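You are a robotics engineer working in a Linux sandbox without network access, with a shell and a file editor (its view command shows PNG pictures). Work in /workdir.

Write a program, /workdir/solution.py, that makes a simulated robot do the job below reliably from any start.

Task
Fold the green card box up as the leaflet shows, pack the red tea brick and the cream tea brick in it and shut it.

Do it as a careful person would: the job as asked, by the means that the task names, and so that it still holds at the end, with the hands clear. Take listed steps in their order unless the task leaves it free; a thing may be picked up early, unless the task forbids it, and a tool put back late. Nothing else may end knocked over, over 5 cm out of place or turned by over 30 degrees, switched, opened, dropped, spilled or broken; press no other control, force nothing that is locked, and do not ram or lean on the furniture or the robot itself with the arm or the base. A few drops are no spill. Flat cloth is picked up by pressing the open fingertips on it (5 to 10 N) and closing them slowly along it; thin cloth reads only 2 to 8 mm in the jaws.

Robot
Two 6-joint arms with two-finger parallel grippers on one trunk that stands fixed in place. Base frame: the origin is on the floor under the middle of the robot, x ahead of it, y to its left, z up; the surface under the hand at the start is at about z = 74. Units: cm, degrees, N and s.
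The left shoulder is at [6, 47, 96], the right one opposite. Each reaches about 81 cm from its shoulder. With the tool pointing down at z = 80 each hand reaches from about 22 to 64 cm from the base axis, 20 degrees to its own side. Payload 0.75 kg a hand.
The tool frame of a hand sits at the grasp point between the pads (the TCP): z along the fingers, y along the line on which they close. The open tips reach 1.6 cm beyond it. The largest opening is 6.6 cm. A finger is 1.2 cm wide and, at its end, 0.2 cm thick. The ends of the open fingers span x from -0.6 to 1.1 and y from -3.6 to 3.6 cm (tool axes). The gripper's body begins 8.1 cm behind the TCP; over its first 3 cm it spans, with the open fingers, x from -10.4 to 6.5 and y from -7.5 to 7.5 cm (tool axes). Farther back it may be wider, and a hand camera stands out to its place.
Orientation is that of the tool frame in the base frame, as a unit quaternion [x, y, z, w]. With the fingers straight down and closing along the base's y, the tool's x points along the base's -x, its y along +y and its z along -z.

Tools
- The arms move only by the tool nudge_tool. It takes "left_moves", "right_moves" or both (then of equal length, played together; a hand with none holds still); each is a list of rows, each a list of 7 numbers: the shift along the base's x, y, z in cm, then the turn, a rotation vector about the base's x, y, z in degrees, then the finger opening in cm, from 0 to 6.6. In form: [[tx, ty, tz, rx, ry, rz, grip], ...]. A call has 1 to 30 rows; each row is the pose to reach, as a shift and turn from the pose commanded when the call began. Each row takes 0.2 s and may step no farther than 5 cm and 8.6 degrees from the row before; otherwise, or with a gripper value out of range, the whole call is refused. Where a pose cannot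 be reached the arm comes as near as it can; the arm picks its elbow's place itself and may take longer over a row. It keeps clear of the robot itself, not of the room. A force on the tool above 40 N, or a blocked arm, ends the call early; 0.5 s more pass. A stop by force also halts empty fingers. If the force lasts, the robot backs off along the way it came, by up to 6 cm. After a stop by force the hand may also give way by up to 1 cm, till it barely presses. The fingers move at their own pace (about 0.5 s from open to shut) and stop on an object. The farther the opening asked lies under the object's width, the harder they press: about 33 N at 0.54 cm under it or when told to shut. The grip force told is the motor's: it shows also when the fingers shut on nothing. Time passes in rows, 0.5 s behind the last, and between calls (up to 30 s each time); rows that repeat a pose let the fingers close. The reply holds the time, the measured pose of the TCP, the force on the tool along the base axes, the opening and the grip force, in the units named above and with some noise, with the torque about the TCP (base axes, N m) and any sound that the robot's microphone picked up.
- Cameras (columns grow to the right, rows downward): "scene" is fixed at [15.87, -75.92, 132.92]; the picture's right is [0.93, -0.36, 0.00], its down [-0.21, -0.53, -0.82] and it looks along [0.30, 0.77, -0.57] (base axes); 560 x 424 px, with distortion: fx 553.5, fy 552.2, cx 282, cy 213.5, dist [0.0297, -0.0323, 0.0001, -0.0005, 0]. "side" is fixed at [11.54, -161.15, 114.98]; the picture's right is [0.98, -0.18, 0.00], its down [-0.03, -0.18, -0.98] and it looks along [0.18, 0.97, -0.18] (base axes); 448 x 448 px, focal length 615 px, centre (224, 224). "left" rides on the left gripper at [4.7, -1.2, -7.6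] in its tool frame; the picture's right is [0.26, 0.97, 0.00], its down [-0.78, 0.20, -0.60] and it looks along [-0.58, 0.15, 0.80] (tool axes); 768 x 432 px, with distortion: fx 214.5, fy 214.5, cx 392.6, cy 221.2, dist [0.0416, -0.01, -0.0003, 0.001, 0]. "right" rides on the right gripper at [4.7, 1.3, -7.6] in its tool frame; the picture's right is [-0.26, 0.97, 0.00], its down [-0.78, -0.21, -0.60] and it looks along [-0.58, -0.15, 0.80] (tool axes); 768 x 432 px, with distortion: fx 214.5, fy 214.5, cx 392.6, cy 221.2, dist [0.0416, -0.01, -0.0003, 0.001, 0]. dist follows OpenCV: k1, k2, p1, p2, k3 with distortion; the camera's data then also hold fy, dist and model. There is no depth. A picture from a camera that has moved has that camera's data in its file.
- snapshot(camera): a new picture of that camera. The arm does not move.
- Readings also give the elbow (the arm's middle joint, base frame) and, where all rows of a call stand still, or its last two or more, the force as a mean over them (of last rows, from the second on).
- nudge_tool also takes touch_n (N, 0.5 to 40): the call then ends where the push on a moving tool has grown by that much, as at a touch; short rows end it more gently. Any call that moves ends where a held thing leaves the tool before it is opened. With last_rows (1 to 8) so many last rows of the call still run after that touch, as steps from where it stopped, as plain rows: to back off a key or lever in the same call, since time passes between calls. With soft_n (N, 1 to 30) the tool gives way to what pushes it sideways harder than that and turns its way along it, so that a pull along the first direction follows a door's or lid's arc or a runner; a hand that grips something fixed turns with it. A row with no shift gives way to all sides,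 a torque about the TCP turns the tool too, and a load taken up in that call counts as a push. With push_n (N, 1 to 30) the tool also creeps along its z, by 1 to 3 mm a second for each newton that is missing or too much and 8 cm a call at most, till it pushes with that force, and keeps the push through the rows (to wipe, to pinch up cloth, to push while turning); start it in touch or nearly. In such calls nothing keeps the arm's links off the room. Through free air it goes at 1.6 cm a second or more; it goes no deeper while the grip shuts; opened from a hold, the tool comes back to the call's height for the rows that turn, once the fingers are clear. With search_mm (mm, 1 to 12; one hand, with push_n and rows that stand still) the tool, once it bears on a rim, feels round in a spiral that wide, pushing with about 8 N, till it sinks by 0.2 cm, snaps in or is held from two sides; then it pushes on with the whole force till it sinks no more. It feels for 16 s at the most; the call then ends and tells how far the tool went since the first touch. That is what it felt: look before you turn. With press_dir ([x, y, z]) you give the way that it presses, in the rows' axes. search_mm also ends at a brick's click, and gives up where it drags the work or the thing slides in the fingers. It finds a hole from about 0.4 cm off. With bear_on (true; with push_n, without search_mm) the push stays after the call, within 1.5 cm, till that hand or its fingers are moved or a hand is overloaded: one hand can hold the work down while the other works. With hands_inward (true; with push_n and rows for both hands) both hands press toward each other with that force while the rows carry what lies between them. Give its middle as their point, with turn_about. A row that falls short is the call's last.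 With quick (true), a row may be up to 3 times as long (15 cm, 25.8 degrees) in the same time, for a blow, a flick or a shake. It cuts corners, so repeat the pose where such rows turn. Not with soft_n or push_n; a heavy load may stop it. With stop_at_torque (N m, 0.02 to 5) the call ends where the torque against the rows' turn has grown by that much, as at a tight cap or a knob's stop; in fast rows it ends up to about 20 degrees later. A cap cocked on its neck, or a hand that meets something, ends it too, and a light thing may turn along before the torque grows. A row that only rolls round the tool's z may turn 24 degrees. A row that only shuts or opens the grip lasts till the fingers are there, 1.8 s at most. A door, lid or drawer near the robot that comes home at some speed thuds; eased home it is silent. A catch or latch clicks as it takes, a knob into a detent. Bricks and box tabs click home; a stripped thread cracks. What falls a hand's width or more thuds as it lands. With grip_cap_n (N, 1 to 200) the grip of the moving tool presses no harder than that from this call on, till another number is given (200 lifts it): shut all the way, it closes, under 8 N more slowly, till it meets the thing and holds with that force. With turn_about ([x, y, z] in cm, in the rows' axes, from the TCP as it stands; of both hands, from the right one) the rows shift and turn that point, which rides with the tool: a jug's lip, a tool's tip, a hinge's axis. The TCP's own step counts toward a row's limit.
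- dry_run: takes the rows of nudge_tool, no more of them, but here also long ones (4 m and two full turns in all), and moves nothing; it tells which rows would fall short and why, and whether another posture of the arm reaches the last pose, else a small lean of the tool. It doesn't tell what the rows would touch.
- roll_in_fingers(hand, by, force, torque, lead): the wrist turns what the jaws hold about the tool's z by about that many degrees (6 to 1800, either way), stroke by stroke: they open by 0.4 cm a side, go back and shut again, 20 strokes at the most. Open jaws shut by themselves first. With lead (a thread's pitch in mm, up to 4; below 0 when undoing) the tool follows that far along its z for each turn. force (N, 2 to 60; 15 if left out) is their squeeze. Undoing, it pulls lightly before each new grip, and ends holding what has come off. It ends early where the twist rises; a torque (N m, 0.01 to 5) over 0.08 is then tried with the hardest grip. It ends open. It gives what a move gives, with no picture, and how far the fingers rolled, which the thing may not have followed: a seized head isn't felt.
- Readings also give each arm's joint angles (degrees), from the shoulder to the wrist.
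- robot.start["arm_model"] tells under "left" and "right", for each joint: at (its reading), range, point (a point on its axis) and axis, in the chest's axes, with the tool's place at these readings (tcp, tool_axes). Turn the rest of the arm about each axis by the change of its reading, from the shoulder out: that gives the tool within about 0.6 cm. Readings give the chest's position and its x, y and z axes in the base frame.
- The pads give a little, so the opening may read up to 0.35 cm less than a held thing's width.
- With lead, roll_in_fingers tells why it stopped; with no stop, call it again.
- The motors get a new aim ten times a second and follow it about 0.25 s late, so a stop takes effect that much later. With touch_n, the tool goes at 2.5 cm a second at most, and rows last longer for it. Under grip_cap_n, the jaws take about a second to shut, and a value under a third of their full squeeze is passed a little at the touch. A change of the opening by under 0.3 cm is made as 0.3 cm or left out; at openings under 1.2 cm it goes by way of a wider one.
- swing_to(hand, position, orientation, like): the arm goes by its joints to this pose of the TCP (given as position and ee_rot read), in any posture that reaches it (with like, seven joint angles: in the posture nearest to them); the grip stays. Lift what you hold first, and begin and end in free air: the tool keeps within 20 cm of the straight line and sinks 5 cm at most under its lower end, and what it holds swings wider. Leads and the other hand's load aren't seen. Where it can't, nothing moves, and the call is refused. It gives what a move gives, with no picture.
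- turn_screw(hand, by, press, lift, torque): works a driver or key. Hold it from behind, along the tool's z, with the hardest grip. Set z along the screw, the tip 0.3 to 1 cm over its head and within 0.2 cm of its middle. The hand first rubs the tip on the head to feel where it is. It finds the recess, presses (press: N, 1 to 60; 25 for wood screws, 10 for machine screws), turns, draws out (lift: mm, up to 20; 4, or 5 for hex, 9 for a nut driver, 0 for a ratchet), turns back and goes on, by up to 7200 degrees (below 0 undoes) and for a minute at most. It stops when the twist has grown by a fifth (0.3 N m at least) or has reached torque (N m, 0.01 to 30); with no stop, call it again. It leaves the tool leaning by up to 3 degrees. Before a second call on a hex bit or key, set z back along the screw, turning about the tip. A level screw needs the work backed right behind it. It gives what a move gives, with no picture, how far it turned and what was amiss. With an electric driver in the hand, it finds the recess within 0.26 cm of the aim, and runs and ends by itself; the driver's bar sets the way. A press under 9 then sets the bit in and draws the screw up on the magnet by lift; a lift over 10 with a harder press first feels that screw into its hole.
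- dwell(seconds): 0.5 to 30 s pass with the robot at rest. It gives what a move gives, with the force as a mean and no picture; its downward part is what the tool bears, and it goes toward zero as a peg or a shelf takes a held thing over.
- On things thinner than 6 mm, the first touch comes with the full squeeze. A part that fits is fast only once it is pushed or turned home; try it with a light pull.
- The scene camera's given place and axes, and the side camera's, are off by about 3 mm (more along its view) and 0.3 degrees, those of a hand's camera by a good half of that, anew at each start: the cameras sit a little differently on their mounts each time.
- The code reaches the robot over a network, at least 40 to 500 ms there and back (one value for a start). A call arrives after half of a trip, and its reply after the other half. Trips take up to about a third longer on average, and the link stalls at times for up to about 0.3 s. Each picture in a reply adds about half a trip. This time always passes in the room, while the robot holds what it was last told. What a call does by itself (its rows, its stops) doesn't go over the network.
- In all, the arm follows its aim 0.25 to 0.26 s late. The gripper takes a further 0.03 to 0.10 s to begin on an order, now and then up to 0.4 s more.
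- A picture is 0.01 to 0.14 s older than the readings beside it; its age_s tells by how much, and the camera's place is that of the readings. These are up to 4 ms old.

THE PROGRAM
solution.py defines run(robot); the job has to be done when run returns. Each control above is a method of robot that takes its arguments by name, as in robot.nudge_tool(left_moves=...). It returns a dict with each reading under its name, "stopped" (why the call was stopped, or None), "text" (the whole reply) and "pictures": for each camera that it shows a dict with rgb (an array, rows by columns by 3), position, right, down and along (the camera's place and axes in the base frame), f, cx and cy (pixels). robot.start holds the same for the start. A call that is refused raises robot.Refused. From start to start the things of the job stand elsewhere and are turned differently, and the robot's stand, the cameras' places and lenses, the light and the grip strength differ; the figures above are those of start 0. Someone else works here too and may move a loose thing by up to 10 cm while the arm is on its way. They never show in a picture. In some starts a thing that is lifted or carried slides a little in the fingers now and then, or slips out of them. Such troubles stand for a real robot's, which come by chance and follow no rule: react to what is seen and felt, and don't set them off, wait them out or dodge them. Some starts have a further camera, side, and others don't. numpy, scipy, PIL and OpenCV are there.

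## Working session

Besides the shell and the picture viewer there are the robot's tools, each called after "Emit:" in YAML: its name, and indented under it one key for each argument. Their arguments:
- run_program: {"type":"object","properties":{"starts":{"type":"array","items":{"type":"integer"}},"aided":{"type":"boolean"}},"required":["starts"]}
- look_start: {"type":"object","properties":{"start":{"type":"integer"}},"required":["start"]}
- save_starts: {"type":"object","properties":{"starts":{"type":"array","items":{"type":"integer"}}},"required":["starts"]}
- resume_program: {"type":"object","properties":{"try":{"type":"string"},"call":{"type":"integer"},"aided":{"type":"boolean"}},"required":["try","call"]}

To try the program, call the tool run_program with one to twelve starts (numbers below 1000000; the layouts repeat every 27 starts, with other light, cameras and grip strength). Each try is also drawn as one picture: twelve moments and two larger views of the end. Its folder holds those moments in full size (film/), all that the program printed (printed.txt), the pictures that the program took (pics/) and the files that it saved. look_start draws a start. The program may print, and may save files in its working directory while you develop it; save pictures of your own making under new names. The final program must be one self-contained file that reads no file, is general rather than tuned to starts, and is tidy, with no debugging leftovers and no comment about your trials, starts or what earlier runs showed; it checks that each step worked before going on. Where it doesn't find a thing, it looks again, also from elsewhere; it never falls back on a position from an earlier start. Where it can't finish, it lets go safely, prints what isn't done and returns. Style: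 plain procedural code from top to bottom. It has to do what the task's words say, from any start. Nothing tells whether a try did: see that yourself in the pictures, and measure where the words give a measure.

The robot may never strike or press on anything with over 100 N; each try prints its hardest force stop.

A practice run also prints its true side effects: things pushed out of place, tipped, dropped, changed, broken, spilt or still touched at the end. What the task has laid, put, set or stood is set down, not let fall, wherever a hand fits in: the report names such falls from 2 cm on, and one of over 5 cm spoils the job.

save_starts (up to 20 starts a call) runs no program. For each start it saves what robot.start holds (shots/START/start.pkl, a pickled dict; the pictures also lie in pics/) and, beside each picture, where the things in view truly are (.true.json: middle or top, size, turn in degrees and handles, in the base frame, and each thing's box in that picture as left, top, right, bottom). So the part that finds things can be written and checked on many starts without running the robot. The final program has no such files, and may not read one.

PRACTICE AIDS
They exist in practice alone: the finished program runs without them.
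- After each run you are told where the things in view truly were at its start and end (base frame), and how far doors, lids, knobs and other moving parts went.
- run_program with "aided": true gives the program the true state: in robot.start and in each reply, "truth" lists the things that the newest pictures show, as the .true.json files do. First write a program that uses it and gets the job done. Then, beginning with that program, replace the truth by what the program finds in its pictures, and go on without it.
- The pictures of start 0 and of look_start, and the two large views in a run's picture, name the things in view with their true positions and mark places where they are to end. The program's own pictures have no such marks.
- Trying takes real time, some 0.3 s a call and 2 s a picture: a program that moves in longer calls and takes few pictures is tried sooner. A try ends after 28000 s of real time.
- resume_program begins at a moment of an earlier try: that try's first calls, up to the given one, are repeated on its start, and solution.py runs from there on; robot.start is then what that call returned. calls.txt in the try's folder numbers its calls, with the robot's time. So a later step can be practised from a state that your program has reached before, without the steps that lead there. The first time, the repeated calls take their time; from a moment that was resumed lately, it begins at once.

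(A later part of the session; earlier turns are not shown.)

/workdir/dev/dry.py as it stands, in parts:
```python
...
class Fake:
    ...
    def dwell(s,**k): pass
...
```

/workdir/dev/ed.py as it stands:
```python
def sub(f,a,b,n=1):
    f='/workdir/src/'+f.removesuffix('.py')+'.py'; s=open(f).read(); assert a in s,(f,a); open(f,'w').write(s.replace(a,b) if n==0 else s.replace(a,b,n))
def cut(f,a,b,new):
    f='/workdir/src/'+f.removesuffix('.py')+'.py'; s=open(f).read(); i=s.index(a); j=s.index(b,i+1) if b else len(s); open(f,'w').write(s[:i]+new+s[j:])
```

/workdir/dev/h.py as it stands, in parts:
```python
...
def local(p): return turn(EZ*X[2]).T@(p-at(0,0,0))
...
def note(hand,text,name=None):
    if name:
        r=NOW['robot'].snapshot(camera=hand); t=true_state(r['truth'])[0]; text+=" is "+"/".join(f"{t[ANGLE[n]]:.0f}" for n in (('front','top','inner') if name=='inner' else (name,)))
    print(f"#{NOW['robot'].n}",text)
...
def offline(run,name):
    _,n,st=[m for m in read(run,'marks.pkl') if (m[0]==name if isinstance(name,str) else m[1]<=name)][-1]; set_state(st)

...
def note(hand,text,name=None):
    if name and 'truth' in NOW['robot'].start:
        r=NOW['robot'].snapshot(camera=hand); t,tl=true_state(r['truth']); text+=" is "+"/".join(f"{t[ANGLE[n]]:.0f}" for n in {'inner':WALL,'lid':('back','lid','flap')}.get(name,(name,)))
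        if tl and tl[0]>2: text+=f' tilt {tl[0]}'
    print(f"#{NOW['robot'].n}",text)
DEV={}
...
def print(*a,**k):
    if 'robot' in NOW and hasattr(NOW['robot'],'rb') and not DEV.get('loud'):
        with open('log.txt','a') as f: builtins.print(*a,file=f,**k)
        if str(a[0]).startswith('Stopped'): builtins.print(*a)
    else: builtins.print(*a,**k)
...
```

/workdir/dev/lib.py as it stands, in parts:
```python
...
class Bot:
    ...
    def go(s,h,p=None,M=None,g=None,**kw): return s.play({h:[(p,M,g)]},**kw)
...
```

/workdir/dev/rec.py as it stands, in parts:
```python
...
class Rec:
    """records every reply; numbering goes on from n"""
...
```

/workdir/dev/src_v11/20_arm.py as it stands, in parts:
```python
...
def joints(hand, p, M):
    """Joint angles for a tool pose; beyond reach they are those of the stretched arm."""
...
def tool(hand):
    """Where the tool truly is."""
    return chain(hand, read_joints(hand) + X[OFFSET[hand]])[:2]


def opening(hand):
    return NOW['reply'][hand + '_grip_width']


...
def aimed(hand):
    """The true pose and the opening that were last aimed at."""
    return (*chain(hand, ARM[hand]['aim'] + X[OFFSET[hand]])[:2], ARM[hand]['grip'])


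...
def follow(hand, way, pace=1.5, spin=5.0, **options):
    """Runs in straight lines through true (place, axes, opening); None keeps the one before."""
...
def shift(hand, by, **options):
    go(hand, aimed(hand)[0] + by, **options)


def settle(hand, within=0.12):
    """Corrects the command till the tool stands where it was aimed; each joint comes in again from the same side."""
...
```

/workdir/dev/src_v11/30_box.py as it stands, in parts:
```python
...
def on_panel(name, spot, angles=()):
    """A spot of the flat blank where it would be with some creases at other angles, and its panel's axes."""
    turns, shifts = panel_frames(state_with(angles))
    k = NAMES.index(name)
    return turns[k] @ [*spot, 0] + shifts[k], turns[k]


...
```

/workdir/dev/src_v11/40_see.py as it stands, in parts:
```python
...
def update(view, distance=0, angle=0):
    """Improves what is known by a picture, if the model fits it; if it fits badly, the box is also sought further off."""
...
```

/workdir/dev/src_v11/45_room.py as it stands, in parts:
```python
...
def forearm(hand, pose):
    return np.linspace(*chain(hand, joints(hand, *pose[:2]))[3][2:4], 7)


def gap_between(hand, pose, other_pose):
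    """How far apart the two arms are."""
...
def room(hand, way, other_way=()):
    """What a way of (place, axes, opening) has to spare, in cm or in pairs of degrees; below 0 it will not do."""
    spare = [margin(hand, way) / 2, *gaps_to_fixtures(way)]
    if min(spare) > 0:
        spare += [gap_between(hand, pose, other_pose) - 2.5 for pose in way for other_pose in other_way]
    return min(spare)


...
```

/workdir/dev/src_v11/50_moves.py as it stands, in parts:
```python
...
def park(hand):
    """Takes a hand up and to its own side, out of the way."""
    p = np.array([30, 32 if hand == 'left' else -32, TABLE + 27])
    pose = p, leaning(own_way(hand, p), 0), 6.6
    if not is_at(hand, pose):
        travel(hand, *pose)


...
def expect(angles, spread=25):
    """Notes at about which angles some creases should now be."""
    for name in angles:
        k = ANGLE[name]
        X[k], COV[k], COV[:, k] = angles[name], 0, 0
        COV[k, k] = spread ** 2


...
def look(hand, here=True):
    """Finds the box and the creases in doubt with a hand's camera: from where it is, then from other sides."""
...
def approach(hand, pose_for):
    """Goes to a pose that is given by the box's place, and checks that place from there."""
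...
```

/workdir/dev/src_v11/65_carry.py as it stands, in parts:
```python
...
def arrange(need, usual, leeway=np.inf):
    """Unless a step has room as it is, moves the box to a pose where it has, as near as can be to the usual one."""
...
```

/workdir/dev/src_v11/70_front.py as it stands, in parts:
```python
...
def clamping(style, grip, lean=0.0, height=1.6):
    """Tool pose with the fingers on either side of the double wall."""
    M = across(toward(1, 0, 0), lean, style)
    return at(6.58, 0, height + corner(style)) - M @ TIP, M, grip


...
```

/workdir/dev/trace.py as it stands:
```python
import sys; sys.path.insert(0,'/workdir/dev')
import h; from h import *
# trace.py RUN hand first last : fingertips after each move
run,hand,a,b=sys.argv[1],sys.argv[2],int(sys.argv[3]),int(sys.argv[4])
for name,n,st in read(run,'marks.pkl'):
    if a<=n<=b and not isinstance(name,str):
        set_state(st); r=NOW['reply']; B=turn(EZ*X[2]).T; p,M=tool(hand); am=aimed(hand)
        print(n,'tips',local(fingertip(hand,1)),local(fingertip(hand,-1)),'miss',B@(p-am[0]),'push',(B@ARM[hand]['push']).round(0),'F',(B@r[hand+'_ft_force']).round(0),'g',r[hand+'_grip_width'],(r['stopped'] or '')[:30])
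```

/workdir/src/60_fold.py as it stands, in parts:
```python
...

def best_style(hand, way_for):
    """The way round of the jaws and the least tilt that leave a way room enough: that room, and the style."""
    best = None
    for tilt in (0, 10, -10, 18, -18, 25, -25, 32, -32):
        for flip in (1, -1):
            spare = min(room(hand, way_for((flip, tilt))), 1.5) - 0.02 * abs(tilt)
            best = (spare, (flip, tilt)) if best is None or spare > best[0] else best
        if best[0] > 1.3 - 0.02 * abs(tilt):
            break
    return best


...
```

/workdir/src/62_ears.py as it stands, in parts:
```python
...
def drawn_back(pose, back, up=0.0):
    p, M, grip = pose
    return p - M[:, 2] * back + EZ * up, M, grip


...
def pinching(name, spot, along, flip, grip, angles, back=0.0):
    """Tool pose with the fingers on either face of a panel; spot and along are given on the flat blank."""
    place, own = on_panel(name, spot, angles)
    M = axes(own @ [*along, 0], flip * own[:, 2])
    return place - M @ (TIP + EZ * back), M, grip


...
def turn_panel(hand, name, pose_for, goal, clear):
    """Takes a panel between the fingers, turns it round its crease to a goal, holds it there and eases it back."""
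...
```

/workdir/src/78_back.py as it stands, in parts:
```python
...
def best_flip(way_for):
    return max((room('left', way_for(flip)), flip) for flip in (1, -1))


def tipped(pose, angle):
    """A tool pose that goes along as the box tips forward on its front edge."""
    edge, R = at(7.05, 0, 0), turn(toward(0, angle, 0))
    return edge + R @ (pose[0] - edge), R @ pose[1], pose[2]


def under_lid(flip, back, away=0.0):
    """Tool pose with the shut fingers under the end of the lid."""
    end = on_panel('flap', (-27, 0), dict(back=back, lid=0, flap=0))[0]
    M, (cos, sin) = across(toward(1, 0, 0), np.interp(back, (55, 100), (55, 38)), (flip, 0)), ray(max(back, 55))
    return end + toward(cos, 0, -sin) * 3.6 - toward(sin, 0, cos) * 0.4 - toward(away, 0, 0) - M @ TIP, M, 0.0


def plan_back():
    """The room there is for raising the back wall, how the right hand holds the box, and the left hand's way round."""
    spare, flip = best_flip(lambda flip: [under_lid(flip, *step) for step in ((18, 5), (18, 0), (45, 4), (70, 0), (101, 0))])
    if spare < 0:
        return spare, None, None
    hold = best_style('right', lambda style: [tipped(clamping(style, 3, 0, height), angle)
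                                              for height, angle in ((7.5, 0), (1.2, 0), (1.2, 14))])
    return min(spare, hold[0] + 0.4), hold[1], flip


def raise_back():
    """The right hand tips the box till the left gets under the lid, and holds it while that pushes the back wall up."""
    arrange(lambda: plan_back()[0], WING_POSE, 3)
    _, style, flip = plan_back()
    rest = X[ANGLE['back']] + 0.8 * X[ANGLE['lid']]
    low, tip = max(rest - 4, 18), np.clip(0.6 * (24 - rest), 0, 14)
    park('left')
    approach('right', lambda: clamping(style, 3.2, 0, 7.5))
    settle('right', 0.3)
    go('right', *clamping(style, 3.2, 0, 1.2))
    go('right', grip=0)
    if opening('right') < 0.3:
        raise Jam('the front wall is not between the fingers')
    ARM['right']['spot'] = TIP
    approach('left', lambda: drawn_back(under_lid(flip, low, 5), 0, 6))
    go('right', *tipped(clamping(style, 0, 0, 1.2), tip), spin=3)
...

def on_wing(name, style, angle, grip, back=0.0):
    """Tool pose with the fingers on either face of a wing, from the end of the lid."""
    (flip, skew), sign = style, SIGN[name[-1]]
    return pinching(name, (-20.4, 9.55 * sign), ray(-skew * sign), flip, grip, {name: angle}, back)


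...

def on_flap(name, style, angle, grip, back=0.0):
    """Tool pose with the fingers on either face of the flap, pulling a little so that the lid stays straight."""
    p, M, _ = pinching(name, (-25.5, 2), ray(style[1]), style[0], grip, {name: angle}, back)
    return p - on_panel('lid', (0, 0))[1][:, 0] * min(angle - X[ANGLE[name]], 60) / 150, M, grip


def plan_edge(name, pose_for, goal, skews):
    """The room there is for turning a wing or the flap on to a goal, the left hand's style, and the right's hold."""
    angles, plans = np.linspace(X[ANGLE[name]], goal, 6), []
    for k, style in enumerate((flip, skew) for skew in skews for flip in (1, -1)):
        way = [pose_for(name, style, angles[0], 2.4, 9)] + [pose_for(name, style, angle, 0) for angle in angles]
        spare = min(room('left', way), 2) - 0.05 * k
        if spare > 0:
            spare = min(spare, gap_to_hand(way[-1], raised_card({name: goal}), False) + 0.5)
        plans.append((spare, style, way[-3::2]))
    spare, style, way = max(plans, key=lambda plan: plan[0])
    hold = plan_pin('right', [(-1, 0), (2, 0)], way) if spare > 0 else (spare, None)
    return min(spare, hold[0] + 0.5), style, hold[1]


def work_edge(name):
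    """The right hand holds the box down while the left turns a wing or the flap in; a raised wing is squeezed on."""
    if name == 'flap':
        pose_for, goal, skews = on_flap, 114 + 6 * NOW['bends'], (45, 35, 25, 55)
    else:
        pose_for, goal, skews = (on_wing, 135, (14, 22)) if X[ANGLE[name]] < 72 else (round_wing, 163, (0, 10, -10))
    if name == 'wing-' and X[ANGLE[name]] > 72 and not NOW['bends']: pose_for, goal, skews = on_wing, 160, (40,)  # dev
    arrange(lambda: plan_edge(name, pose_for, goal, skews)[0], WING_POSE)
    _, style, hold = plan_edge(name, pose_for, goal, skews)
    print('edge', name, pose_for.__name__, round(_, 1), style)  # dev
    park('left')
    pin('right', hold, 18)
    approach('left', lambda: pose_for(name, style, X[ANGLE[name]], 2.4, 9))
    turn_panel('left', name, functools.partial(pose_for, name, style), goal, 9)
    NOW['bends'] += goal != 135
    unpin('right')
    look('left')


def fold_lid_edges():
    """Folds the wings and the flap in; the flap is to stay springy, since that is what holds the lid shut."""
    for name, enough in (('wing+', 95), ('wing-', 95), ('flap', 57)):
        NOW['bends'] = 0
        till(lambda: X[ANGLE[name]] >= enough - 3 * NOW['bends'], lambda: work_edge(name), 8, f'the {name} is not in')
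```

```bash
cd /workdir && python3 - <<'E'
import sys; sys.path.insert(0,'dev')
from ed import *
sub('60_fold','def best_style(hand, way_for):','def best_style(hand, way_for, other_way=()):')
sub('60_fold',"spare = min(room(hand, way_for((flip, tilt))), 1.5)","spare = min(room(hand, way_for((flip, tilt)), other_way), 1.5)")
cut('78_back','def plan_back','def on_wing','''def plan_hold(other_way, tip=0):
    """The room the right hand has for holding the box by its front wall and tipping it, and its style."""
    spare, style = best_style('right', lambda style: [tipped(clamping(style, 3, 0, height), angle)
                                                      for height, angle in ((7.5, 0), (1.2, 0), (1.2, tip))], other_way)
    return spare + 0.4, style


@contextlib.contextmanager
def holding(style):
    """Meanwhile the right hand holds the box by its front wall."""
    park('left')
    approach('right', lambda: clamping(style, 3.2, 0, 7.5))
    settle('right', 0.3)
    go('right', *clamping(style, 3.2, 0, 1.2))
    go('right', grip=0)
    if opening('right') < 0.3:
        raise Jam('the front wall is not between the fingers')
    ARM['right']['spot'] = TIP
    go('right', push=-EZ * 7)
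    yield
    go('right', grip=3.2, push=(0, 0, 0))
    go('right', *clamping(style, 3.2, 0, 7.5))
    look('left')


def plan_back():
    """The room there is for raising the back wall, the left hand's way round, and the right hand's style."""
    spare, flip = best_flip(lambda flip: [under_lid(flip, *step) for step in ((18, 5), (18, 0), (45, 4), (70, 0), (101, 0))])
    hold = plan_hold((), 14) if spare > 0 else (spare, None)
    return min(spare, hold[0]), flip, hold[1]


def raise_back():
    """The right hand tips the box till the left gets under the lid, and holds it while that pushes the back wall up."""
    arrange(lambda: plan_back()[0], WING_POSE, 3)
    _, flip, style = plan_back()
    rest = X[ANGLE['back']] + 0.8 * X[ANGLE['lid']]
    low, tip = max(rest - 4, 18), np.clip(0.6 * (24 - rest), 0, 14)
    with holding(style):
        approach('left', lambda: drawn_back(under_lid(flip, low, 5), 0, 6))
        go('right', *tipped(clamping(style, 0, 0, 1.2), tip), push=(0, 0, 0), spin=3)
        note('left', f'tipped {tip}', 'lid')  # dev
        follow('left', [under_lid(flip, low, 5), under_lid(flip, low)])
        go('right', *clamping(style, 0, 3, 1.2), push=-EZ * 7, spin=3)
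        X[:2] += (tool('right')[0] - aimed('right')[0])[:2]
        note('left', 'lowered', 'lid')  # dev
        expect({'back': 45}, 15)
        follow('left', [under_lid(flip, back) for back in np.linspace(low, 101, 20)])
        note('left', 'back up', 'lid')  # dev
        NOW['robot'].dwell(seconds=10)
        follow('left', [under_lid(flip, back) for back in np.linspace(101, 45, 12)] + [under_lid(flip, 45, 5)])
        shift('left', EZ * 8)


''')
cut('78_back','def plan_edge','def work_edge','''def plan_edge(name, pose_for, goal, skews):
    """The room there is for turning a wing or the flap on to a goal, and the styles of the left and the right hand."""
    angles, plans = np.linspace(X[ANGLE[name]], goal, 6), []
    for k, style in enumerate((flip, skew) for skew in skews for flip in (1, -1)):
        way = [pose_for(name, style, angles[0], 2.4, 9)] + [pose_for(name, style, angle, 0) for angle in angles]
        plans.append((min(room('left', way), 2) - 0.05 * k, style, way[-1:]))
    spare, style, way = max(plans, key=lambda plan: plan[0])
    hold = plan_hold(way) if spare > 0 else (spare, None)
    return min(spare, hold[0]), style, hold[1]


''')
cut('78_back',"    park('left')\n    pin('right', hold, 18)","def fold_lid_edges",'''    with holding(hold):
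        approach('left', lambda: pose_for(name, style, X[ANGLE[name]], 2.4, 9))
        turn_panel('left', name, functools.partial(pose_for, name, style), goal, 9)
        NOW['bends'] += goal != 135


''')
sub('78_back',"(45, 35, 25, 55)","(25, 35, 15, 42)")
E
cat > dev/t16.py <<'E'
import sys; sys.path.insert(0,'/workdir/dev')
import h; from h import *
offline('96_185',556)
X[ANGLE['back']]=46; X[ANGLE['lid']]=0; X[ANGLE['flap']]=0
for pose in [(41,3,-85),(44,3,-85),(43,0,-85),(44,-1,-85),(42,0,-80),(44,3,-75),(44,3,-95),(42,5,-100),(40,0,-90),(42,3,-90),(42,5,-90),(40,5,-85),(44,5,-90),(42,3,-95),(42,1,-95)]:
    X[:3]=pose; out=[]
    for name,pf,a0,goal,sk in (('wing+',on_wing,0,135,(14,22)),('wing+',round_wing,79,163,(0,10,-10)),('wing-',on_wing,0,135,(14,22)),('wing-',round_wing,79,163,(0,10,-10)),('flap',on_flap,0,114,(25,35,15,42))):
        X[ANGLE['wing+']]=X[ANGLE['wing-']]=95 if name=='flap' else 0; X[ANGLE[name]]=a0
        t=time.time(); r=plan_edge(name,pf,goal,sk); out.append(f"{r[0]:.1f}{r[1]}")
    print(pose,*out,r[2],round(time.time()-t,2),'back %.1f'%plan_back()[0])
E
python3 dev/t16.py
```

```text
(41, 3, -85) 1.9(-1, 14) 1.9(-1, 0) 1.3(-1, 14) 1.9(1, 0) -0.6(-1, 25) (-1, -10) 0.05 back 1.9
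(44, 3, -85) 1.9(-1, 14) 1.9(-1, 0) 1.9(-1, 14) 1.9(-1, 0) -2.9(-1, 25) (1, 0) 0.05 back 1.9
(43, 0, -85) 1.9(-1, 14) 1.9(-1, 0) 0.8(-1, 14) 1.9(-1, 0) -2.3(-1, 25) (-1, -10) 0.05 back 1.9
(44, -1, -85) 1.9(-1, 14) 1.9(-1, 0) 0.8(-1, 14) 1.9(-1, 0) -1.8(-1, 25) None 0.03 back 1.9
(42, 0, -80) 1.9(-1, 14) 1.9(-1, 0) -2.9(-1, 14) 1.9(-1, 0) 0.9(1, 42) (-1, -10) 0.05 back 1.9
(44, 3, -75) 1.7(-1, 14) 1.7(-1, 0) -3.2(1, 22) 1.7(1, 0) 0.3(1, 42) (-1, 10) 0.05 back 1.7
(44, 3, -95) 1.5(-1, 14) 1.9(-1, 0) 1.9(-1, 14) 1.9(-1, 0) -1.2(-1, 25) (1, -10) 0.05 back 1.9
(42, 5, -100) -4.1(-1, 14) 1.9(-1, 0) 1.9(-1, 14) 1.9(1, 0) -0.3(-1, 25) (1, -10) 0.05 back 1.9
(40, 0, -90) 1.9(-1, 14) 1.9(-1, 0) 1.9(-1, 14) 1.9(-1, 0) -1.2(-1, 25) (1, -25) 0.05 back 1.9
(42, 3, -90) 1.9(-1, 14) 1.9(-1, 0) 1.9(-1, 14) 1.9(1, 0) -0.6(-1, 25) (-1, -10) 0.05 back 1.9
(42, 5, -90) 1.9(-1, 14) 1.9(-1, 0) 1.9(-1, 14) 1.9(1, 0) -2.9(-1, 25) (1, 0) 0.05 back 1.9
(40, 5, -85) 1.9(-1, 14) 1.9(-1, 0) 1.8(-1, 14) 1.9(1, 0) -1.4(-1, 25) (1, -10) 0.06 back 1.9
(44, 5, -90) 1.7(-1, 14) 1.7(-1, 0) 1.7(-1, 14) 1.7(1, 0) -0.0(-1, 25) (1, 0) 0.05 back 1.7
(42, 3, -95) 1.9(-1, 14) 1.9(-1, 0) 1.9(-1, 14) 1.9(1, 0) -2.3(-1, 25) (-1, -10) 0.05 back 1.9
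(42, 1, -95) 1.9(-1, 14) 1.9(-1, 0) 1.9(-1, 14) 1.9(-1, 0) -0.7(-1, 25) (-1, -18) 0.06 back 1.9
```

```bash
cd /workdir && python3 - <<'E'
import sys; sys.path.insert(0,'dev')
from ed import *
cut('78_back','def on_flap','def plan_edge','''def on_flap(name, style, angle, grip, back=0.0):
    """Tool pose with the fingers on either face of the flap. It draws the lid straight, and down to make room."""
    angles = {name: angle, 'back': X[ANGLE['back']] - 0.45 * max(angle - 70, 0)}
    p, M, _ = pinching(name, (-25.5, 0), ray(style[1]), style[0], grip, angles, back)
    return p - on_panel('lid', (0, 0), angles)[1][:, 0] * min(angle - X[ANGLE[name]], 60) / 150, M, grip


''')
sub('78_back',"(25, 35, 15, 42)","(0, 15, 30)")
E
sed -i 's/(25,35,15,42)/(0,15,30)/' dev/t16.py; python3 dev/t16.py
```

```text
(41, 3, -85) 1.9(-1, 14) 1.9(-1, 0) 1.3(-1, 14) 1.9(1, 0) -0.6(-1, 0) (-1, -10) 0.04 back 1.9
(44, 3, -85) 1.9(-1, 14) 1.9(-1, 0) 1.9(-1, 14) 1.9(-1, 0) -1.0(-1, 0) (1, 32) 0.05 back 1.9
(43, 0, -85) 1.9(-1, 14) 1.9(-1, 0) 0.8(-1, 14) 1.9(-1, 0) -1.0(-1, 0) (1, 32) 0.05 back 1.9
(44, -1, -85) 1.9(-1, 14) 1.9(-1, 0) 0.8(-1, 14) 1.9(-1, 0) -0.3(-1, 15) (-1, -10) 0.05 back 1.9
(42, 0, -80) 1.9(-1, 14) 1.9(-1, 0) -2.9(-1, 14) 1.9(-1, 0) -1.0(-1, 0) (1, 32) 0.04 back 1.9
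(44, 3, -75) 1.7(-1, 14) 1.7(-1, 0) -3.2(1, 22) 1.7(1, 0) -0.7(-1, 0) (-1, 0) 0.04 back 1.7
(44, 3, -95) 1.5(-1, 14) 1.9(-1, 0) 1.9(-1, 14) 1.9(-1, 0) -1.0(-1, 0) (1, 32) 0.05 back 1.9
(42, 5, -100) -4.1(-1, 14) 1.9(-1, 0) 1.9(-1, 14) 1.9(1, 0) -0.3(-1, 0) (1, -10) 0.04 back 1.9
(40, 0, -90) 1.9(-1, 14) 1.9(-1, 0) 1.9(-1, 14) 1.9(-1, 0) -1.0(-1, 0) (1, 32) 0.04 back 1.9
(42, 3, -90) 1.9(-1, 14) 1.9(-1, 0) 1.9(-1, 14) 1.9(1, 0) -0.6(-1, 0) (-1, -10) 0.04 back 1.9
(42, 5, -90) 1.9(-1, 14) 1.9(-1, 0) 1.9(-1, 14) 1.9(1, 0) -1.0(-1, 0) (1, 32) 0.04 back 1.9
(40, 5, -85) 1.9(-1, 14) 1.9(-1, 0) 1.8(-1, 14) 1.9(1, 0) -1.0(-1, 0) (1, 32) 0.04 back 1.9
(44, 5, -90) 1.7(-1, 14) 1.7(-1, 0) 1.7(-1, 14) 1.7(1, 0) -0.0(-1, 0) (1, 0) 0.04 back 1.7
(42, 3, -95) 1.9(-1, 14) 1.9(-1, 0) 1.9(-1, 14) 1.9(1, 0) -1.0(-1, 0) (1, 32) 0.04 back 1.9
(42, 1, -95) 1.9(-1, 14) 1.9(-1, 0) 1.9(-1, 14) 1.9(-1, 0) -0.7(-1, 0) (-1, -18) 0.05 back 1.9
```

```bash
cd /workdir && cat > dev/t17.py <<'E'
import sys; sys.path.insert(0,'/workdir/dev')
import h; from h import *
offline('96_185',556)
X[ANGLE['back']]=46; X[ANGLE['lid']]=0; X[ANGLE['flap']]=0
X[:3]=(43,3,-88)
for st in ((-1,0),(1,0),(-1,15),(-1,30),(1,30),(1,42)):
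  L=on_flap('flap',st,114,0)
  print(st,'room',round(room('left',[on_flap('flap',st,a,0) for a in np.linspace(0,114,6)]),1),'wrist',local(forearm('left',L)[-1]),'elbow',local(forearm('left',L)[0]),joints('left',*L[:2]).round())
  for rs in ((1,0),(-1,0),(1,-18),(-1,-18),(1,18),(-1,18)):
    R=clamping(rs,3,0,1.2)
    print('   ',rs,'own %.1f'%room('right',[R,clamping(rs,3,0,7.5)]),'gap %.1f %.1f'%(gap_between('right',R,L),gap_between('right',clamping(rs,3,0,7.5),L)),local(forearm('right',R)[-1]))
E
python3 dev/t17.py
```

```text
(-1, 0) room 6.1 wrist [-4.41  0.35 22.78] elbow [-24.73 -17.46  35.82] [-47.  52.  64.  31. 104. -52.]
    (1, 0) own 3.0 gap 2.1 0.2 [ 6.58 -0.35 22.94]
    (-1, 0) own 2.3 gap 2.1 0.2 [ 6.58  0.35 22.94]
    (1, -18) own -7.1 gap 2.1 0.0 [ 7.35  5.56 22.14]
    (-1, -18) own -7.2 gap 2.2 0.0 [ 7.67  5.86 21.93]
    (1, 18) own 5.9 gap 2.4 0.0 [ 6.58 -7.05 21.92]
    (-1, 18) own 5.7 gap 2.2 0.0 [ 6.58 -6.39 22.14]
(1, 0) room -32.6 wrist [-4.41 -0.35 22.78] elbow [-24.73 -17.81  36.27] [-47.  51.  66.  31. 103. 127.]
    (1, 0) own 3.0 gap 2.1 0.2 [ 6.58 -0.35 22.94]
    (-1, 0) own 2.3 gap 2.1 0.2 [ 6.58  0.35 22.94]
    (1, -18) own -7.1 gap 2.2 0.0 [ 7.35  5.56 22.14]
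    (-1, -18) own -7.2 gap 2.4 0.0 [ 7.67  5.86 21.93]
    (1, 18) own 5.9 gap 2.2 0.0 [ 6.58 -7.05 21.92]
    (-1, 18) own 5.7 gap 2.1 0.0 [ 6.58 -6.39 22.14]
(-1, 15) room 7.9 wrist [-4.91 -5.29 22.36] elbow [-24.89 -20.23  39.02] [-51.  45.  79.  41.  91. -59.]
    (1, 0) own 3.0 gap 2.1 0.2 [ 6.58 -0.35 22.94]
    (-1, 0) own 2.3 gap 2.2 0.2 [ 6.58  0.35 22.94]
    (1, -18) own -7.1 gap 4.2 2.8 [ 7.35  5.56 22.14]
    (-1, -18) own -7.2 gap 5.3 3.3 [ 7.67  5.86 21.93]
    (1, 18) own 5.9 gap 2.2 0.6 [ 6.58 -7.05 21.92]
    (-1, 18) own 5.7 gap 2.1 0.5 [ 6.58 -6.39 22.14]
(-1, 30) room 0.7 wrist [ -6.52 -10.57  21.02] elbow [-25.21 -22.57  41.19] [-55.  40.  92.  52.  81. -68.]
    (1, 0) own 3.0 gap 5.6 3.7 [ 6.58 -0.35 22.94]
    (-1, 0) own 2.3 gap 5.7 3.7 [ 6.58  0.35 22.94]
    (1, -18) own -7.1 gap 6.1 3.7 [ 7.35  5.56 22.14]
    (-1, -18) own -7.2 gap 6.3 3.7 [ 7.67  5.86 21.93]
    (1, 18) own 5.9 gap 3.4 1.9 [ 6.58 -7.05 21.92]
    (-1, 18) own 5.7 gap 3.4 2.4 [ 6.58 -6.39 22.14]
(1, 30) room -42.4 wrist [ -6.79 -11.17  20.8 ] elbow [-25.24 -22.82  41.39] [-56.  39.  94.  52.  80. 111.]
    (1, 0) own 3.0 gap 5.9 5.2 [ 6.58 -0.35 22.94]
    (-1, 0) own 2.3 gap 6.1 6.0 [ 6.58  0.35 22.94]
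    (1, -18) own -7.1 gap 7.0 6.0 [ 7.35  5.56 22.14]
    (-1, -18) own -7.2 gap 7.5 7.4 [ 7.67  5.86 21.93]
    (1, 18) own 5.9 gap 3.7 2.5 [ 6.58 -7.05 21.92]
    (-1, 18) own 5.7 gap 3.8 3.0 [ 6.58 -6.39 22.14]
(1, 42) room -76.2 wrist [ -8.88 -14.81  19.05] elbow [-25.36 -24.16  42.32] [-58.  37. 104.  64.  75. 101.]
    (1, 0) own 3.0 gap 7.5 7.6 [ 6.58 -0.35 22.94]
    (-1, 0) own 2.3 gap 7.8 7.8 [ 6.58  0.35 22.94]
    (1, -18) own -7.1 gap 9.2 8.9 [ 7.35  5.56 22.14]
    (-1, -18) own -7.2 gap 9.7 9.2 [ 7.67  5.86 21.93]
    (1, 18) own 5.9 gap 6.8 6.8 [ 6.58 -7.05 21.92]
    (-1, 18) own 5.7 gap 6.8 7.3 [ 6.58 -6.39 22.14]
```

```bash
cd /workdir && python3 - <<'E'
import sys; sys.path.insert(0,'dev')
from ed import *
sub('60_fold','def best_style(hand, way_for, other_way=()):','def best_style(hand, way_for):')
sub('60_fold',"spare = min(room(hand, way_for((flip, tilt)), other_way), 1.5)","spare = min(room(hand, way_for((flip, tilt))), 1.5)")
cut('78_back','def plan_hold','@contextlib','''def plan_hold(other_way, tip=0):
    """The room the right hand has for holding the box by its front wall and tipping it, and its style."""
    spare, style = best_style('right', lambda style: [tipped(clamping(style, 3, 4, height), angle)
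                                                      for height, angle in ((7.5, 0), (1.2, 0), (1.2, tip))])
    return min(spare, room('right', [clamping(style, 0, 4, 1.2)], other_way)) + 0.4, style


''')
sub('78_back',"clamping(style, 3.2, 0, ","clamping(style, 3.2, 4, ",0)
sub('78_back',"go('right', *clamping(style, 0, 3, 1.2), push","go('right', *clamping(style, 0, 4, 1.2), push")
E
python3 dev/t16.py
```

```text
(41, 3, -85) 1.9(-1, 14) 1.9(-1, 0) 1.3(-1, 14) 1.9(1, 0) -1.4(-1, 0) (1, 0) 0.02 back 1.9
(44, 3, -85) 1.7(-1, 14) 1.7(-1, 0) 1.7(-1, 14) 1.7(-1, 0) -1.4(-1, 0) (1, 10) 0.02 back 1.7
(43, 0, -85) 1.9(-1, 14) 1.9(-1, 0) 0.8(-1, 14) 1.9(-1, 0) -1.4(-1, 0) (1, 0) 0.02 back 1.9
(44, -1, -85) 1.9(-1, 14) 1.9(-1, 0) 0.8(-1, 14) 1.9(-1, 0) -1.4(-1, 15) (1, 0) 0.02 back 1.9
(42, 0, -80) 1.9(-1, 14) 1.9(-1, 0) -2.9(-1, 14) 1.9(-1, 0) -1.4(-1, 0) (1, 0) 0.02 back 1.9
(44, 3, -75) 1.7(-1, 14) 1.7(-1, 0) -3.2(1, 22) 1.7(1, 0) -1.4(-1, 0) (1, 10) 0.03 back 1.7
(44, 3, -95) 1.5(-1, 14) 1.7(-1, 0) 1.7(-1, 14) 1.7(-1, 0) -1.4(-1, 0) (1, 10) 0.03 back 1.7
(42, 5, -100) -4.1(-1, 14) 1.7(-1, 0) 1.7(-1, 14) 1.7(1, 0) -1.4(-1, 0) (1, 10) 0.02 back 1.7
(40, 0, -90) 1.9(-1, 14) 1.9(-1, 0) 1.9(-1, 14) 1.9(-1, 0) -1.4(-1, 0) (1, 0) 0.02 back 1.9
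(42, 3, -90) 1.9(-1, 14) 1.9(-1, 0) 1.9(-1, 14) 1.9(1, 0) -1.4(-1, 0) (1, 0) 0.02 back 1.9
(42, 5, -90) 1.7(-1, 14) 1.7(-1, 0) 1.7(-1, 14) 1.7(1, 0) -1.4(-1, 0) (1, 10) 0.02 back 1.7
(40, 5, -85) 1.8(-1, 14) 1.8(-1, 0) 1.8(-1, 14) 1.8(1, 0) -1.4(-1, 0) (1, 0) 0.02 back 1.8
(44, 5, -90) 1.7(-1, 14) 1.7(-1, 0) 1.7(-1, 14) 1.7(1, 0) -1.4(-1, 0) (1, 10) 0.02 back 1.7
(42, 3, -95) 1.9(-1, 14) 1.9(-1, 0) 1.9(-1, 14) 1.9(1, 0) -1.4(-1, 0) (1, 0) 0.02 back 1.9
(42, 1, -95) 1.9(-1, 14) 1.9(-1, 0) 1.9(-1, 14) 1.9(-1, 0) -1.4(-1, 0) (1, 0) 0.02 back 1.9
```

```bash
cd /workdir && python3 - <<'E'
import sys; sys.path.insert(0,'dev')
from ed import *
sub('78_back',"clamping(style, 3.2, 4, ","clamping(style, 3.2, -3, ",0)
sub('78_back',"go('right', *clamping(style, 0, 4, 1.2), push","go('right', *clamping(style, 0, 3, 1.2), push")
sub('78_back',"clamping(style, 3, 4, height)","clamping(style, 3, 0, height)")
sub('78_back',"[clamping(style, 0, 4, 1.2)]","[clamping(style, 0, -3, 1.2)]")
E
python3 dev/t16.py
cat > solution.py <<'E'
import sys; sys.path.insert(0,'/workdir/dev')
import h
def run(robot):
    h.DEV.update(resume=('96_185',427), first='wings', last='wings', loud=True)
    h.run(h.Rec(robot))
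E
head -3 runs/096_start185/calls.txt; grep -n "" runs/096_start185/calls.txt | sed -n '392,400p;455,475p' | cut -c1-120; cat dev/rec.py
```

```text
(41, 3, -85) 1.9(-1, 14) 1.9(-1, 0) 1.3(-1, 14) 1.9(1, 0) 1.1(-1, 0) (1, 0) 0.02 back 1.9
(44, 3, -85) 1.9(-1, 14) 1.9(-1, 0) 1.9(-1, 14) 1.9(-1, 0) 1.1(-1, 0) (1, 0) 0.03 back 1.9
(43, 0, -85) 1.9(-1, 14) 1.9(-1, 0) 0.8(-1, 14) 1.9(-1, 0) 1.1(-1, 0) (1, 0) 0.02 back 1.9
(44, -1, -85) 1.9(-1, 14) 1.9(-1, 0) 0.8(-1, 14) 1.9(-1, 0) 1.1(-1, 15) (1, 0) 0.02 back 1.9
(42, 0, -80) 1.9(-1, 14) 1.9(-1, 0) -2.9(-1, 14) 1.9(-1, 0) 1.1(-1, 0) (1, 0) 0.02 back 1.9
(44, 3, -75) 1.7(-1, 14) 1.7(-1, 0) -3.2(1, 22) 1.7(1, 0) 1.1(-1, 0) (1, 10) 0.02 back 1.7
(44, 3, -95) 1.5(-1, 14) 1.9(-1, 0) 1.9(-1, 14) 1.9(-1, 0) 1.1(-1, 0) (1, 0) 0.02 back 1.9
(42, 5, -100) -4.1(-1, 14) 1.9(-1, 0) 1.9(-1, 14) 1.9(1, 0) 1.1(-1, 0) (1, 0) 0.02 back 1.9
(40, 0, -90) 1.9(-1, 14) 1.9(-1, 0) 1.9(-1, 14) 1.9(-1, 0) 1.1(-1, 0) (1, 0) 0.02 back 1.9
(42, 3, -90) 1.9(-1, 14) 1.9(-1, 0) 1.9(-1, 14) 1.9(1, 0) 1.1(-1, 0) (1, 0) 0.02 back 1.9
(42, 5, -90) 1.9(-1, 14) 1.9(-1, 0) 1.9(-1, 14) 1.9(1, 0) 1.1(-1, 0) (1, 0) 0.02 back 1.9
(40, 5, -85) 1.9(-1, 14) 1.9(-1, 0) 1.8(-1, 14) 1.9(1, 0) 1.1(-1, 0) (1, 0) 0.03 back 1.9
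(44, 5, -90) 1.7(-1, 14) 1.7(-1, 0) 1.7(-1, 14) 1.7(1, 0) 1.1(-1, 0) (1, 10) 0.02 back 1.7
(42, 3, -95) 1.9(-1, 14) 1.9(-1, 0) 1.9(-1, 14) 1.9(1, 0) 1.1(-1, 0) (1, 0) 0.02 back 1.9
(42, 1, -95) 1.9(-1, 14) 1.9(-1, 0) 1.9(-1, 14) 1.9(-1, 0) 1.1(-1, 0) (1, 0) 0.02 back 1.9
1 3.0 s nudge_tool
2 6.2 s nudge_tool
3 6.4 s snapshot
392:392 791.8 s nudge_tool
393:393 793.0 s nudge_tool
394:394 794.8 s nudge_tool
395:395 800.1 s nudge_tool
396:396 800.2 s snapshot
397:397 805.5 s nudge_tool
398:398 810.8 s nudge_tool
399:399 810.9 s snapshot
400:400 812.3 s nudge_tool
455:455 944.8 s snapshot
456:456 947.2 s nudge_tool
457:457 949.0 s nudge_tool
458:458 950.2 s nudge_tool
459:459 955.5 s nudge_tool
460:460 956.8 s nudge_tool
461:461 956.9 s snapshot
462:462 967.6 s dwell
463:463 969.8 s nudge_tool
464:464 971.0 s nudge_tool
465:465 972.9 s nudge_tool
466:466 973.9 s nudge_tool
467:467 975.7 s nudge_tool
468:468 975.8 s snapshot
469:469 983.6 s nudge_tool
470:470 988.6 s nudge_tool
471:471 988.7 s snapshot
472:472 990.7 s nudge_tool
473:473 991.7 s nudge_tool
474:474 996.8 s nudge_tool
475:475 996.9 s snapshot
import pickle,glob,os,json,sys,io,cv2,numpy as np,time
def pack(r):
    r=dict(r)
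    if r.get('pictures'): r['pictures']={k:dict(v,rgb=cv2.imencode('.png',v['rgb'],[cv2.IMWRITE_PNG_COMPRESSION,1])[1]) for k,v in r['pictures'].items()}
    return r
def unpack(r):
    r=dict(r)
    if r.get('pictures'): r['pictures']={k:dict(v,rgb=cv2.imdecode(v['rgb'],1)) for k,v in r['pictures'].items()}
    return r
def folder(n):
    n=str(n).split('_'); return sorted(glob.glob(f'/workdir/runs/{int(n[0]):03d}_start'+(n[1] if n[1:] else '*')))[0]
def read(n,name='calls.pkl'):
    out=[]
    with open(folder(n)+'/'+name,'rb') as f:
        while True:
            try: out.append(pickle.load(f))
            except EOFError: return out
class Rec:
    """records every reply; numbering goes on from n"""
    def __init__(s,robot,n=0):
        s.rb=robot; s.Refused=robot.Refused; s.n=n; s.f=open('calls.pkl','wb'); s.start=robot.start
        for k in range(n): s.keep(('old',{},{}))
        s.keep(('start',{},pack(s.start)))
    def keep(s,x): pickle.dump(x,s.f); s.f.flush()
    def __getattr__(s,name):
        def call(**kw):
            r=getattr(s.rb,name)(**kw); s.n+=1; s.last=r; s.keep((name,kw,pack(r))); return r
        return call
```

Emit:
resume_program:
  try: "096_start185"
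  call: 427
  aided: true

```text
start 185: the program ran to its end; ended at 1480 s after 248 calls; force stops 0; side effects: none; picture: runs/097_start185/film.png
truly, at the start (base frame, cm): green card box middle [47.3, 8.8, 74.1], turned 8.0 degrees; tea brick middle [47.0, -35.0, 74.8], turned 3.0 degrees; green card box inside top [47.3, 9.0, 74.3], turned 8.0 degrees; tea brick middle [45.0, -24.3, 74.8], turned 150.0 degrees; green card box left side middle [37.7, 7.4, 74.1], turned to 0.0 degrees (shut 90.0, open 0.0); green card box left front ear middle [39.0, -1.6, 74.1], turned to -0.0 degrees (shut 90.0, open 0.0); green card box left back ear middle [36.4, 16.2, 74.1], turned to 0.0 degrees (shut 90.0, open 0.0); green card box inner wall middle [49.3, -4.8, 74.1], turned to 0.0 degrees (shut 90.0, open 0.0); green card box left lid wing middle [36.1, 25.0, 74.1], turned to 0.0 degrees (shut 90.0, open 0.0); green card box wall top middle [48.9, -2.4, 74.1], turned to -0.0 degrees (shut 90.0, open 0.0); green card box front wall middle [48.6, -0.1, 74.1], turned to -0.0 degrees (shut 90.0, open 0.0); green card box back wall middle [46.0, 17.7, 74.1], turned to -0.0 degrees (shut 90.0, open 0.0); green card box lid middle [44.8, 26.0, 74.1], turned to 0.0 degrees (shut 90.0, open 0.0); green card box right side middle [56.9, 10.2, 74.1], turned to 0.0 degrees (shut 90.0, open 0.0); green card box right front ear middle [58.2, 1.2, 74.1], turned to -0.0 degrees (shut 90.0, open 0.0); green card box right back ear middle [55.6, 19.0, 74.1], turned to 0.0 degrees (shut 90.0, open 0.0)
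truly, at the end (base frame, cm): green card box middle [40.6, 2.1, 74.1], turned 3.0 degrees; tea brick middle [47.0, -35.0, 74.8], turned 3.0 degrees; green card box inside top [40.6, 2.2, 74.3], turned 3.0 degrees; tea brick middle [45.0, -24.3, 74.8], turned 150.0 degrees; green card box lid flap middle [39.6, 22.9, 85.0], turned to 65.6 degrees (shut 90.0, open 0.0); green card box left lid wing middle [32.7, 16.8, 81.3], turned to 90.6 degrees (shut 90.0, open 0.0); green card box lid middle [39.8, 17.8, 79.9], turned to -0.7 degrees (shut 90.0, open 0.0); green card box right lid wing middle [47.3, 17.5, 81.3], turned to 78.7 degrees (shut 90.0, open 0.0); green card box left back ear middle [34.9, 8.5, 76.2], turned to 86.8 degrees (shut 90.0, open 0.0); green card box back wall middle [40.2, 10.7, 75.3], turned to 33.7 degrees (shut 90.0, open 0.0); green card box right back ear middle [45.6, 9.0, 76.2], turned to 86.9 degrees (shut 90.0, open 0.0); green card box wall top middle [40.9, -4.5, 78.3], turned to 83.9 degrees (shut 90.0, open 0.0); green card box front wall middle [41.0, -4.9, 76.2], turned to 89.3 degrees (shut 90.0, open 0.0); green card box inner wall middle [40.9, -4.1, 76.3], turned to 95.1 degrees (shut 90.0, open 0.0); green card box left side middle [32.9, 1.7, 76.2], turned to 88.7 degrees (shut 90.0, open 0.0); green card box right front ear middle [46.1, -4.3, 76.3], turned to 89.5 degrees (shut 90.0, open 0.0)
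truly, parts that move: green card box left side turns from 90 (shut) to 0 (open) degrees: 0 at the start, 0 to 88.7 on the way, 88.7 at the end; green card box left front ear turns from 90 (shut) to 0 (open) degrees: -0 at the start, -0 to 89.6 on the way, 89.5 at the end; green card box left back ear turns from 90 (shut) to 0 (open) degrees: 0 at the start, 0 to 87.5 on the way, 86.8 at the end; green card box inner wall turns from 90 (shut) to 0 (open) degrees: 0 at the start, 0 to 99.6 on the way, 95.1 at the end; green card box left lid wing turns from 90 (shut) to 0 (open) degrees: 0 at the start, 0 to 151.4 on the way, 90.6 at the end; green card box wall top turns from 90 (shut) to 0 (open) degrees: -0 at the start, -0 to 84.4 on the way, 83.9 at the end; green card box front wall turns from 90 (shut) to 0 (open) degrees: -0 at the start, -0 to 90.6 on the way, 89.3 at the end; green card box back wall turns from 90 (shut) to 0 (open) degrees: -0 at the start, -0.6 to 90.6 on the way, 33.7 at the end
162 d(-0.3,-0.3,0.6) at(40.6,2.2,-84) front=90 top=82 inner=99 back=46[49] s+=89 fe+=90 be+=88 s-=89 be-=88 tilt (2, 74.3)
#440 roll wing+ got 0.19->0.22 want 135 miss [-0.23  0.2  -0.02] is 132 tilt 3
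#447 l 110/187 unmet flap,w+ unk w+ back=43[50] flap=-5[-0] w+=79[70]
#449 l 128/175 unmet flap d(-0.2,-0.1,0.3) back=43 w+=79[74] fe-=90
edge wing+ round_wing 1.9 (-1, 0)
#457 l 80/117 back=43
#463 roll wing+ got 3.87->3.17 want 163 miss [-0.02  0.41  0.47] is 113
#470 l 106/129 flap=-3[-0]
edge wing+ round_wing 1.9 (-1, 0)
#477 l 91/120 d(-0.0,-0.4,0.3) at(40.5,1.3,-84)
#483 roll wing+ got 3.84->3.14 want 163 miss [-0.13  0.63  0.53] is 114
#490 l 104/127 at(39.6,1.6,-81) inner=96
edge wing+ round_wing 1.9 (-1, 0)
#496 l 87/120 d(-0.1,-0.1,0.2)
#502 roll wing+ got 3.84->3.2 want 163 miss [-0.1   0.62  0.53] is 110
#509 l 105/129
edge wing+ round_wing 1.9 (-1, 0)
#515 l 91/120 d(-0.0,-0.5,-0.1) at(39.4,0.2,-81)
#521 roll wing+ got 3.81->3.2 want 163 miss [-0.14  0.67  0.44] is 110
#528 l 110/130 d(-0.0,-0.2,0.2)
#532 l 129/155 d(-0.3,-0.0,0.3) at(38.9,0.7,-80)
#535 brick red 0.83 [ 47.1 -34.9   4. ] d(0.1,0.1,1)
#537 brick cream 0.94 [ 44.9 -24.1 150. ] d(-0.1,0.2,0)
edge wing+ round_wing 1.9 (-1, 0)
#540 r 82/95
#545 l 90/122 d(0.0,-0.5,0.1) at(39.3,-0.1,-80)
#551 roll wing+ got 3.84->3.26 want 163 miss [-0.17  0.62  0.52] is 106
#558 l 107/129
edge wing+ round_wing 1.9 (-1, 0)
#564 l 92/117 at(39.0,-0.8,-79)
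#570 roll wing+ got 3.87->3.17 want 163 miss [-0.18  0.68  0.51] is 111
#577 l 106/128
edge wing+ round_wing 1.9 (-1, 0)
#583 l 93/117 at(38.9,-1.6,-79)
#589 roll wing+ got 3.87->3.26 want 163 miss [-0.15  0.7   0.46] is 107
#596 l 118/141
slide [ 38.41  -1.36 -77.73] -> [ 40.   3. -85.] left side- (-1, 0)
#599 l 142/156 d(-0.3,-0.1,-0.0) at(38.0,-1.0,-78)
#606 l 167/190 at(39.9,2.9,-85)
edge wing- on_wing 1.4 (-1, 14)
#609 r 82/97
#614 l 304/374 d(0.4,-0.6,0.8) at(40.6,2.1,-85)
#620 roll wing- got 0.19->0.29 want 135 miss [ 0.16 -0.74 -0.19] is 128
#627 l 154/206 d(-0.1,-0.0,0.3) flap=-6[-0] w-=76
edge wing- on_wing 1.9 (1, 40)
#635 l 235/347 d(-0.3,0.3,-0.4) top=84
#641 roll wing- got 0.19->0.35 want 160 miss [-0.2  -0.31 -0.25] is 151
#648 l 151/238 unmet flap d(-0.4,0.3,0.6) back=41 flap=-22[-0] w-=91
#650 l 210/347 unmet s+,be+
#652 l 138/182 be+=87
edge flap on_flap 1.9 (-1, 0)
#660 l 113/154 d(-0.1,-0.0,0.7) back=40[37]
#666 roll flap got 0.19->0.19 want 114 miss [ 0.11 -0.1   0.17] is 111
#673 l 116/154 d(-0.4,0.1,0.3) back=34[37] flap=66[57]
```

```bash
cd /workdir && ls runs/097_start185/pics | grep png | head -30 | tr '\n' ' '; python3 dev/trace.py 97_185 left 457 468;  python3 dev/trace.py 97_185 right 450 470; grep -h "w[+-]=" runs/09[34]_*/log.txt | grep -o "w[+-]=[0-9]*" | sort | uniq -c | awk '{printf "%s:%s ",$2,$1}'
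```

```text
477_left.png 485_left.png 491_left.png 498_left.png 500_left.png 509_left.png 515_left.png 522_left.png 530_left.png 536_left.png 543_left.png 550_left.png 556_left.png 563_left.png 569_left.png 576_left.png 583_left.png 587_left.png 590_right.png 592_right.png 595_right.png 601_left.png 607_left.png 614_left.png 620_left.png 626_left.png 634_left.png 640_left.png 646_left.png 653_left.png 458 tips [-21.59   5.92  11.99] [-17.7    8.7   16.09] miss [-0.14  0.05 -0.27] push [0. 0. 0.] F [-1. -4.  0.] g 6.3 
459 tips [-21.42   5.98  12.26] [-17.53   8.79  16.34] miss [ 0.04  0.13 -0.01] push [0. 0. 0.] F [-2. -3.  0.] g 6.3 
460 tips [-16.89   5.86   8.06] [-13.     8.68  12.14] miss [0.06 0.01 0.05] push [0. 0. 0.] F [-2. -3.  2.] g 6.3 
461 tips [-16.02   6.45   8.92] [-13.64   8.18  11.43] miss [0.17 0.06 0.12] push [0. 0. 0.] F [-2. -3.  1.] g 3.87 
462 tips [-16.89   4.44   8.53] [-14.72   4.43  10.85] miss [-0.02  0.41  0.47] push [0. 0. 0.] F [ 2.  6. -2.] g 3.17 
465 tips [-15.98   6.07   8.95] [-13.57   6.69  11.48] miss [ 0.13 -0.07  0.06] push [0. 0. 0.] F [-3. -4.  2.] g 3.55 
466 tips [-16.77   5.89   8.13] [-12.85   6.91  12.23] miss [ 0.1  -0.05  0.03] push [0. 0. 0.] F [-1. -3.  0.] g 5.76 
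467 tips [-23.24   5.9   14.39] [-19.33   6.87  18.5 ] miss [ 0.16 -0.07  0.11] push [0. 0. 0.] F [ 2.  5. -2.] g 5.76 
468 tips [-23.26   5.88  14.39] [-19.35   6.86  18.5 ] miss [ 0.15 -0.09  0.11] push [0. 0. 0.] F [ 1.  5. -2.] g 5.76 
450 tips [8.18 0.4  7.88] [4.93 0.41 8.08] miss [-0.15  0.39  0.48] push [0. 0. 0.] F [-2.  1. -1.] g 3.26 
451 tips [ 8.48 -0.28  6.8 ] [ 5.22 -0.29  6.96] miss [ 0.13 -0.26 -0.62] push [0. 0. 0.] F [-0. -0. -2.] g 3.26 
452 tips [8.36 0.09 7.55] [5.1  0.07 7.71] miss [0.01 0.07 0.13] push [0. 0. 0.] F [ 1. -1. -2.] g 3.26 
453 tips [8.34 0.13 1.22] [5.09 0.14 1.37] miss [0.13 0.13 0.09] push [0. 0. 0.] F [-0.  0.  1.] g 3.26 
454 tips [7.11 0.15 1.26] [6.26 0.15 1.3 ] miss [0.1  0.14 0.08] push [0. 0. 0.] F [-1.  1.  5.] g 0.86 
455 tips [7.12 0.16 1.25] [6.26 0.16 1.29] miss [0.1  0.15 0.07] push [ 0.  0. -7.] F [-0.  0. 10.] g 0.86 
456 tips [7.12 0.15 1.25] [6.27 0.15 1.29] miss [0.11 0.14 0.07] push [ 0.  0. -7.] F [-0.  0. 10.] g 0.86 
458 tips [6.8  0.05 1.25] [5.94 0.05 1.29] miss [0.11 0.14 0.07] push [ 0.  0. -7.] F [-0.  1.  9.] g 0.86 
459 tips [6.8  0.04 1.25] [5.94 0.04 1.29] miss [0.11 0.13 0.07] push [ 0.  0. -7.] F [0. 1. 9.] g 0.86 
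460 tips [6.81 0.04 1.25] [5.95 0.04 1.29] miss [0.12 0.13 0.07] push [ 0.  0. -7.] F [-0.  2.  9.] g 0.86 
461 tips [6.81 0.04 1.25] [5.95 0.04 1.29] miss [0.12 0.13 0.07] push [ 0.  0. -7.] F [-1.  1.  9.] g 0.86 
462 tips [ 6.54 -0.34  1.21] [ 5.64 -0.35  1.26] miss [-0.17 -0.24  0.04] push [ 0.  0. -7.] F [-1. -0. 10.] g 0.9 
465 tips [ 6.64 -0.31  1.2 ] [ 5.78 -0.31  1.23] miss [-0.05 -0.21  0.02] push [ 0.  0. -7.] F [0. 1. 9.] g 0.86 
466 tips [ 6.64 -0.31  1.2 ] [ 5.78 -0.31  1.23] miss [-0.05 -0.21  0.02] push [ 0.  0. -7.] F [-0.  0. 10.] g 0.86 
467 tips [ 6.64 -0.31  1.2 ] [ 5.78 -0.31  1.23] miss [-0.05 -0.21  0.02] push [ 0.  0. -7.] F [ 0. -0. 10.] g 0.86 
468 tips [ 7.56 -0.21  1.16] [ 4.39 -0.22  1.33] miss [-0.28 -0.13  0.05] push [0. 0. 0.] F [-2.  0. -3.] g 3.17 
469 tips [ 8.07 -0.05  7.55] [ 4.91 -0.05  7.72] miss [-0.09 -0.06  0.14] push [0. 0. 0.] F [-1.  0. -3.] g 3.17 
w+=12:1 w+=13:1 w+=14:1 w+=16:1 w+=17:3 w+=18:1 w+=20:1 w+=23:1 w+=26:1 w+=28:1 w+=34:1 w+=38:1 w+=56:1 w+=59:1 w+=6:2 w+=61:1 w+=62:1 w+=63:1 w+=64:1 w+=65:1 w+=66:2 w+=67:1 w+=68:2 w+=91:6 w+=92:4 w+=94:2 w+=95:6 w+=96:4 w-=14:1 w-=15:1 w-=16:2 w-=17:3 w-=18:2 w-=20:1 w-=35:1 w-=43:1 w-=55:3 w-=56:1 w-=57:1 w-=58:2 w-=61:1 w-=62:2 w-=68:1 w-=7:1 w-=87:1 w-=90:2 w-=91:1 w-=92:7 w-=93:2 w-=94:2 w-=95:1 w-=96:4 
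```

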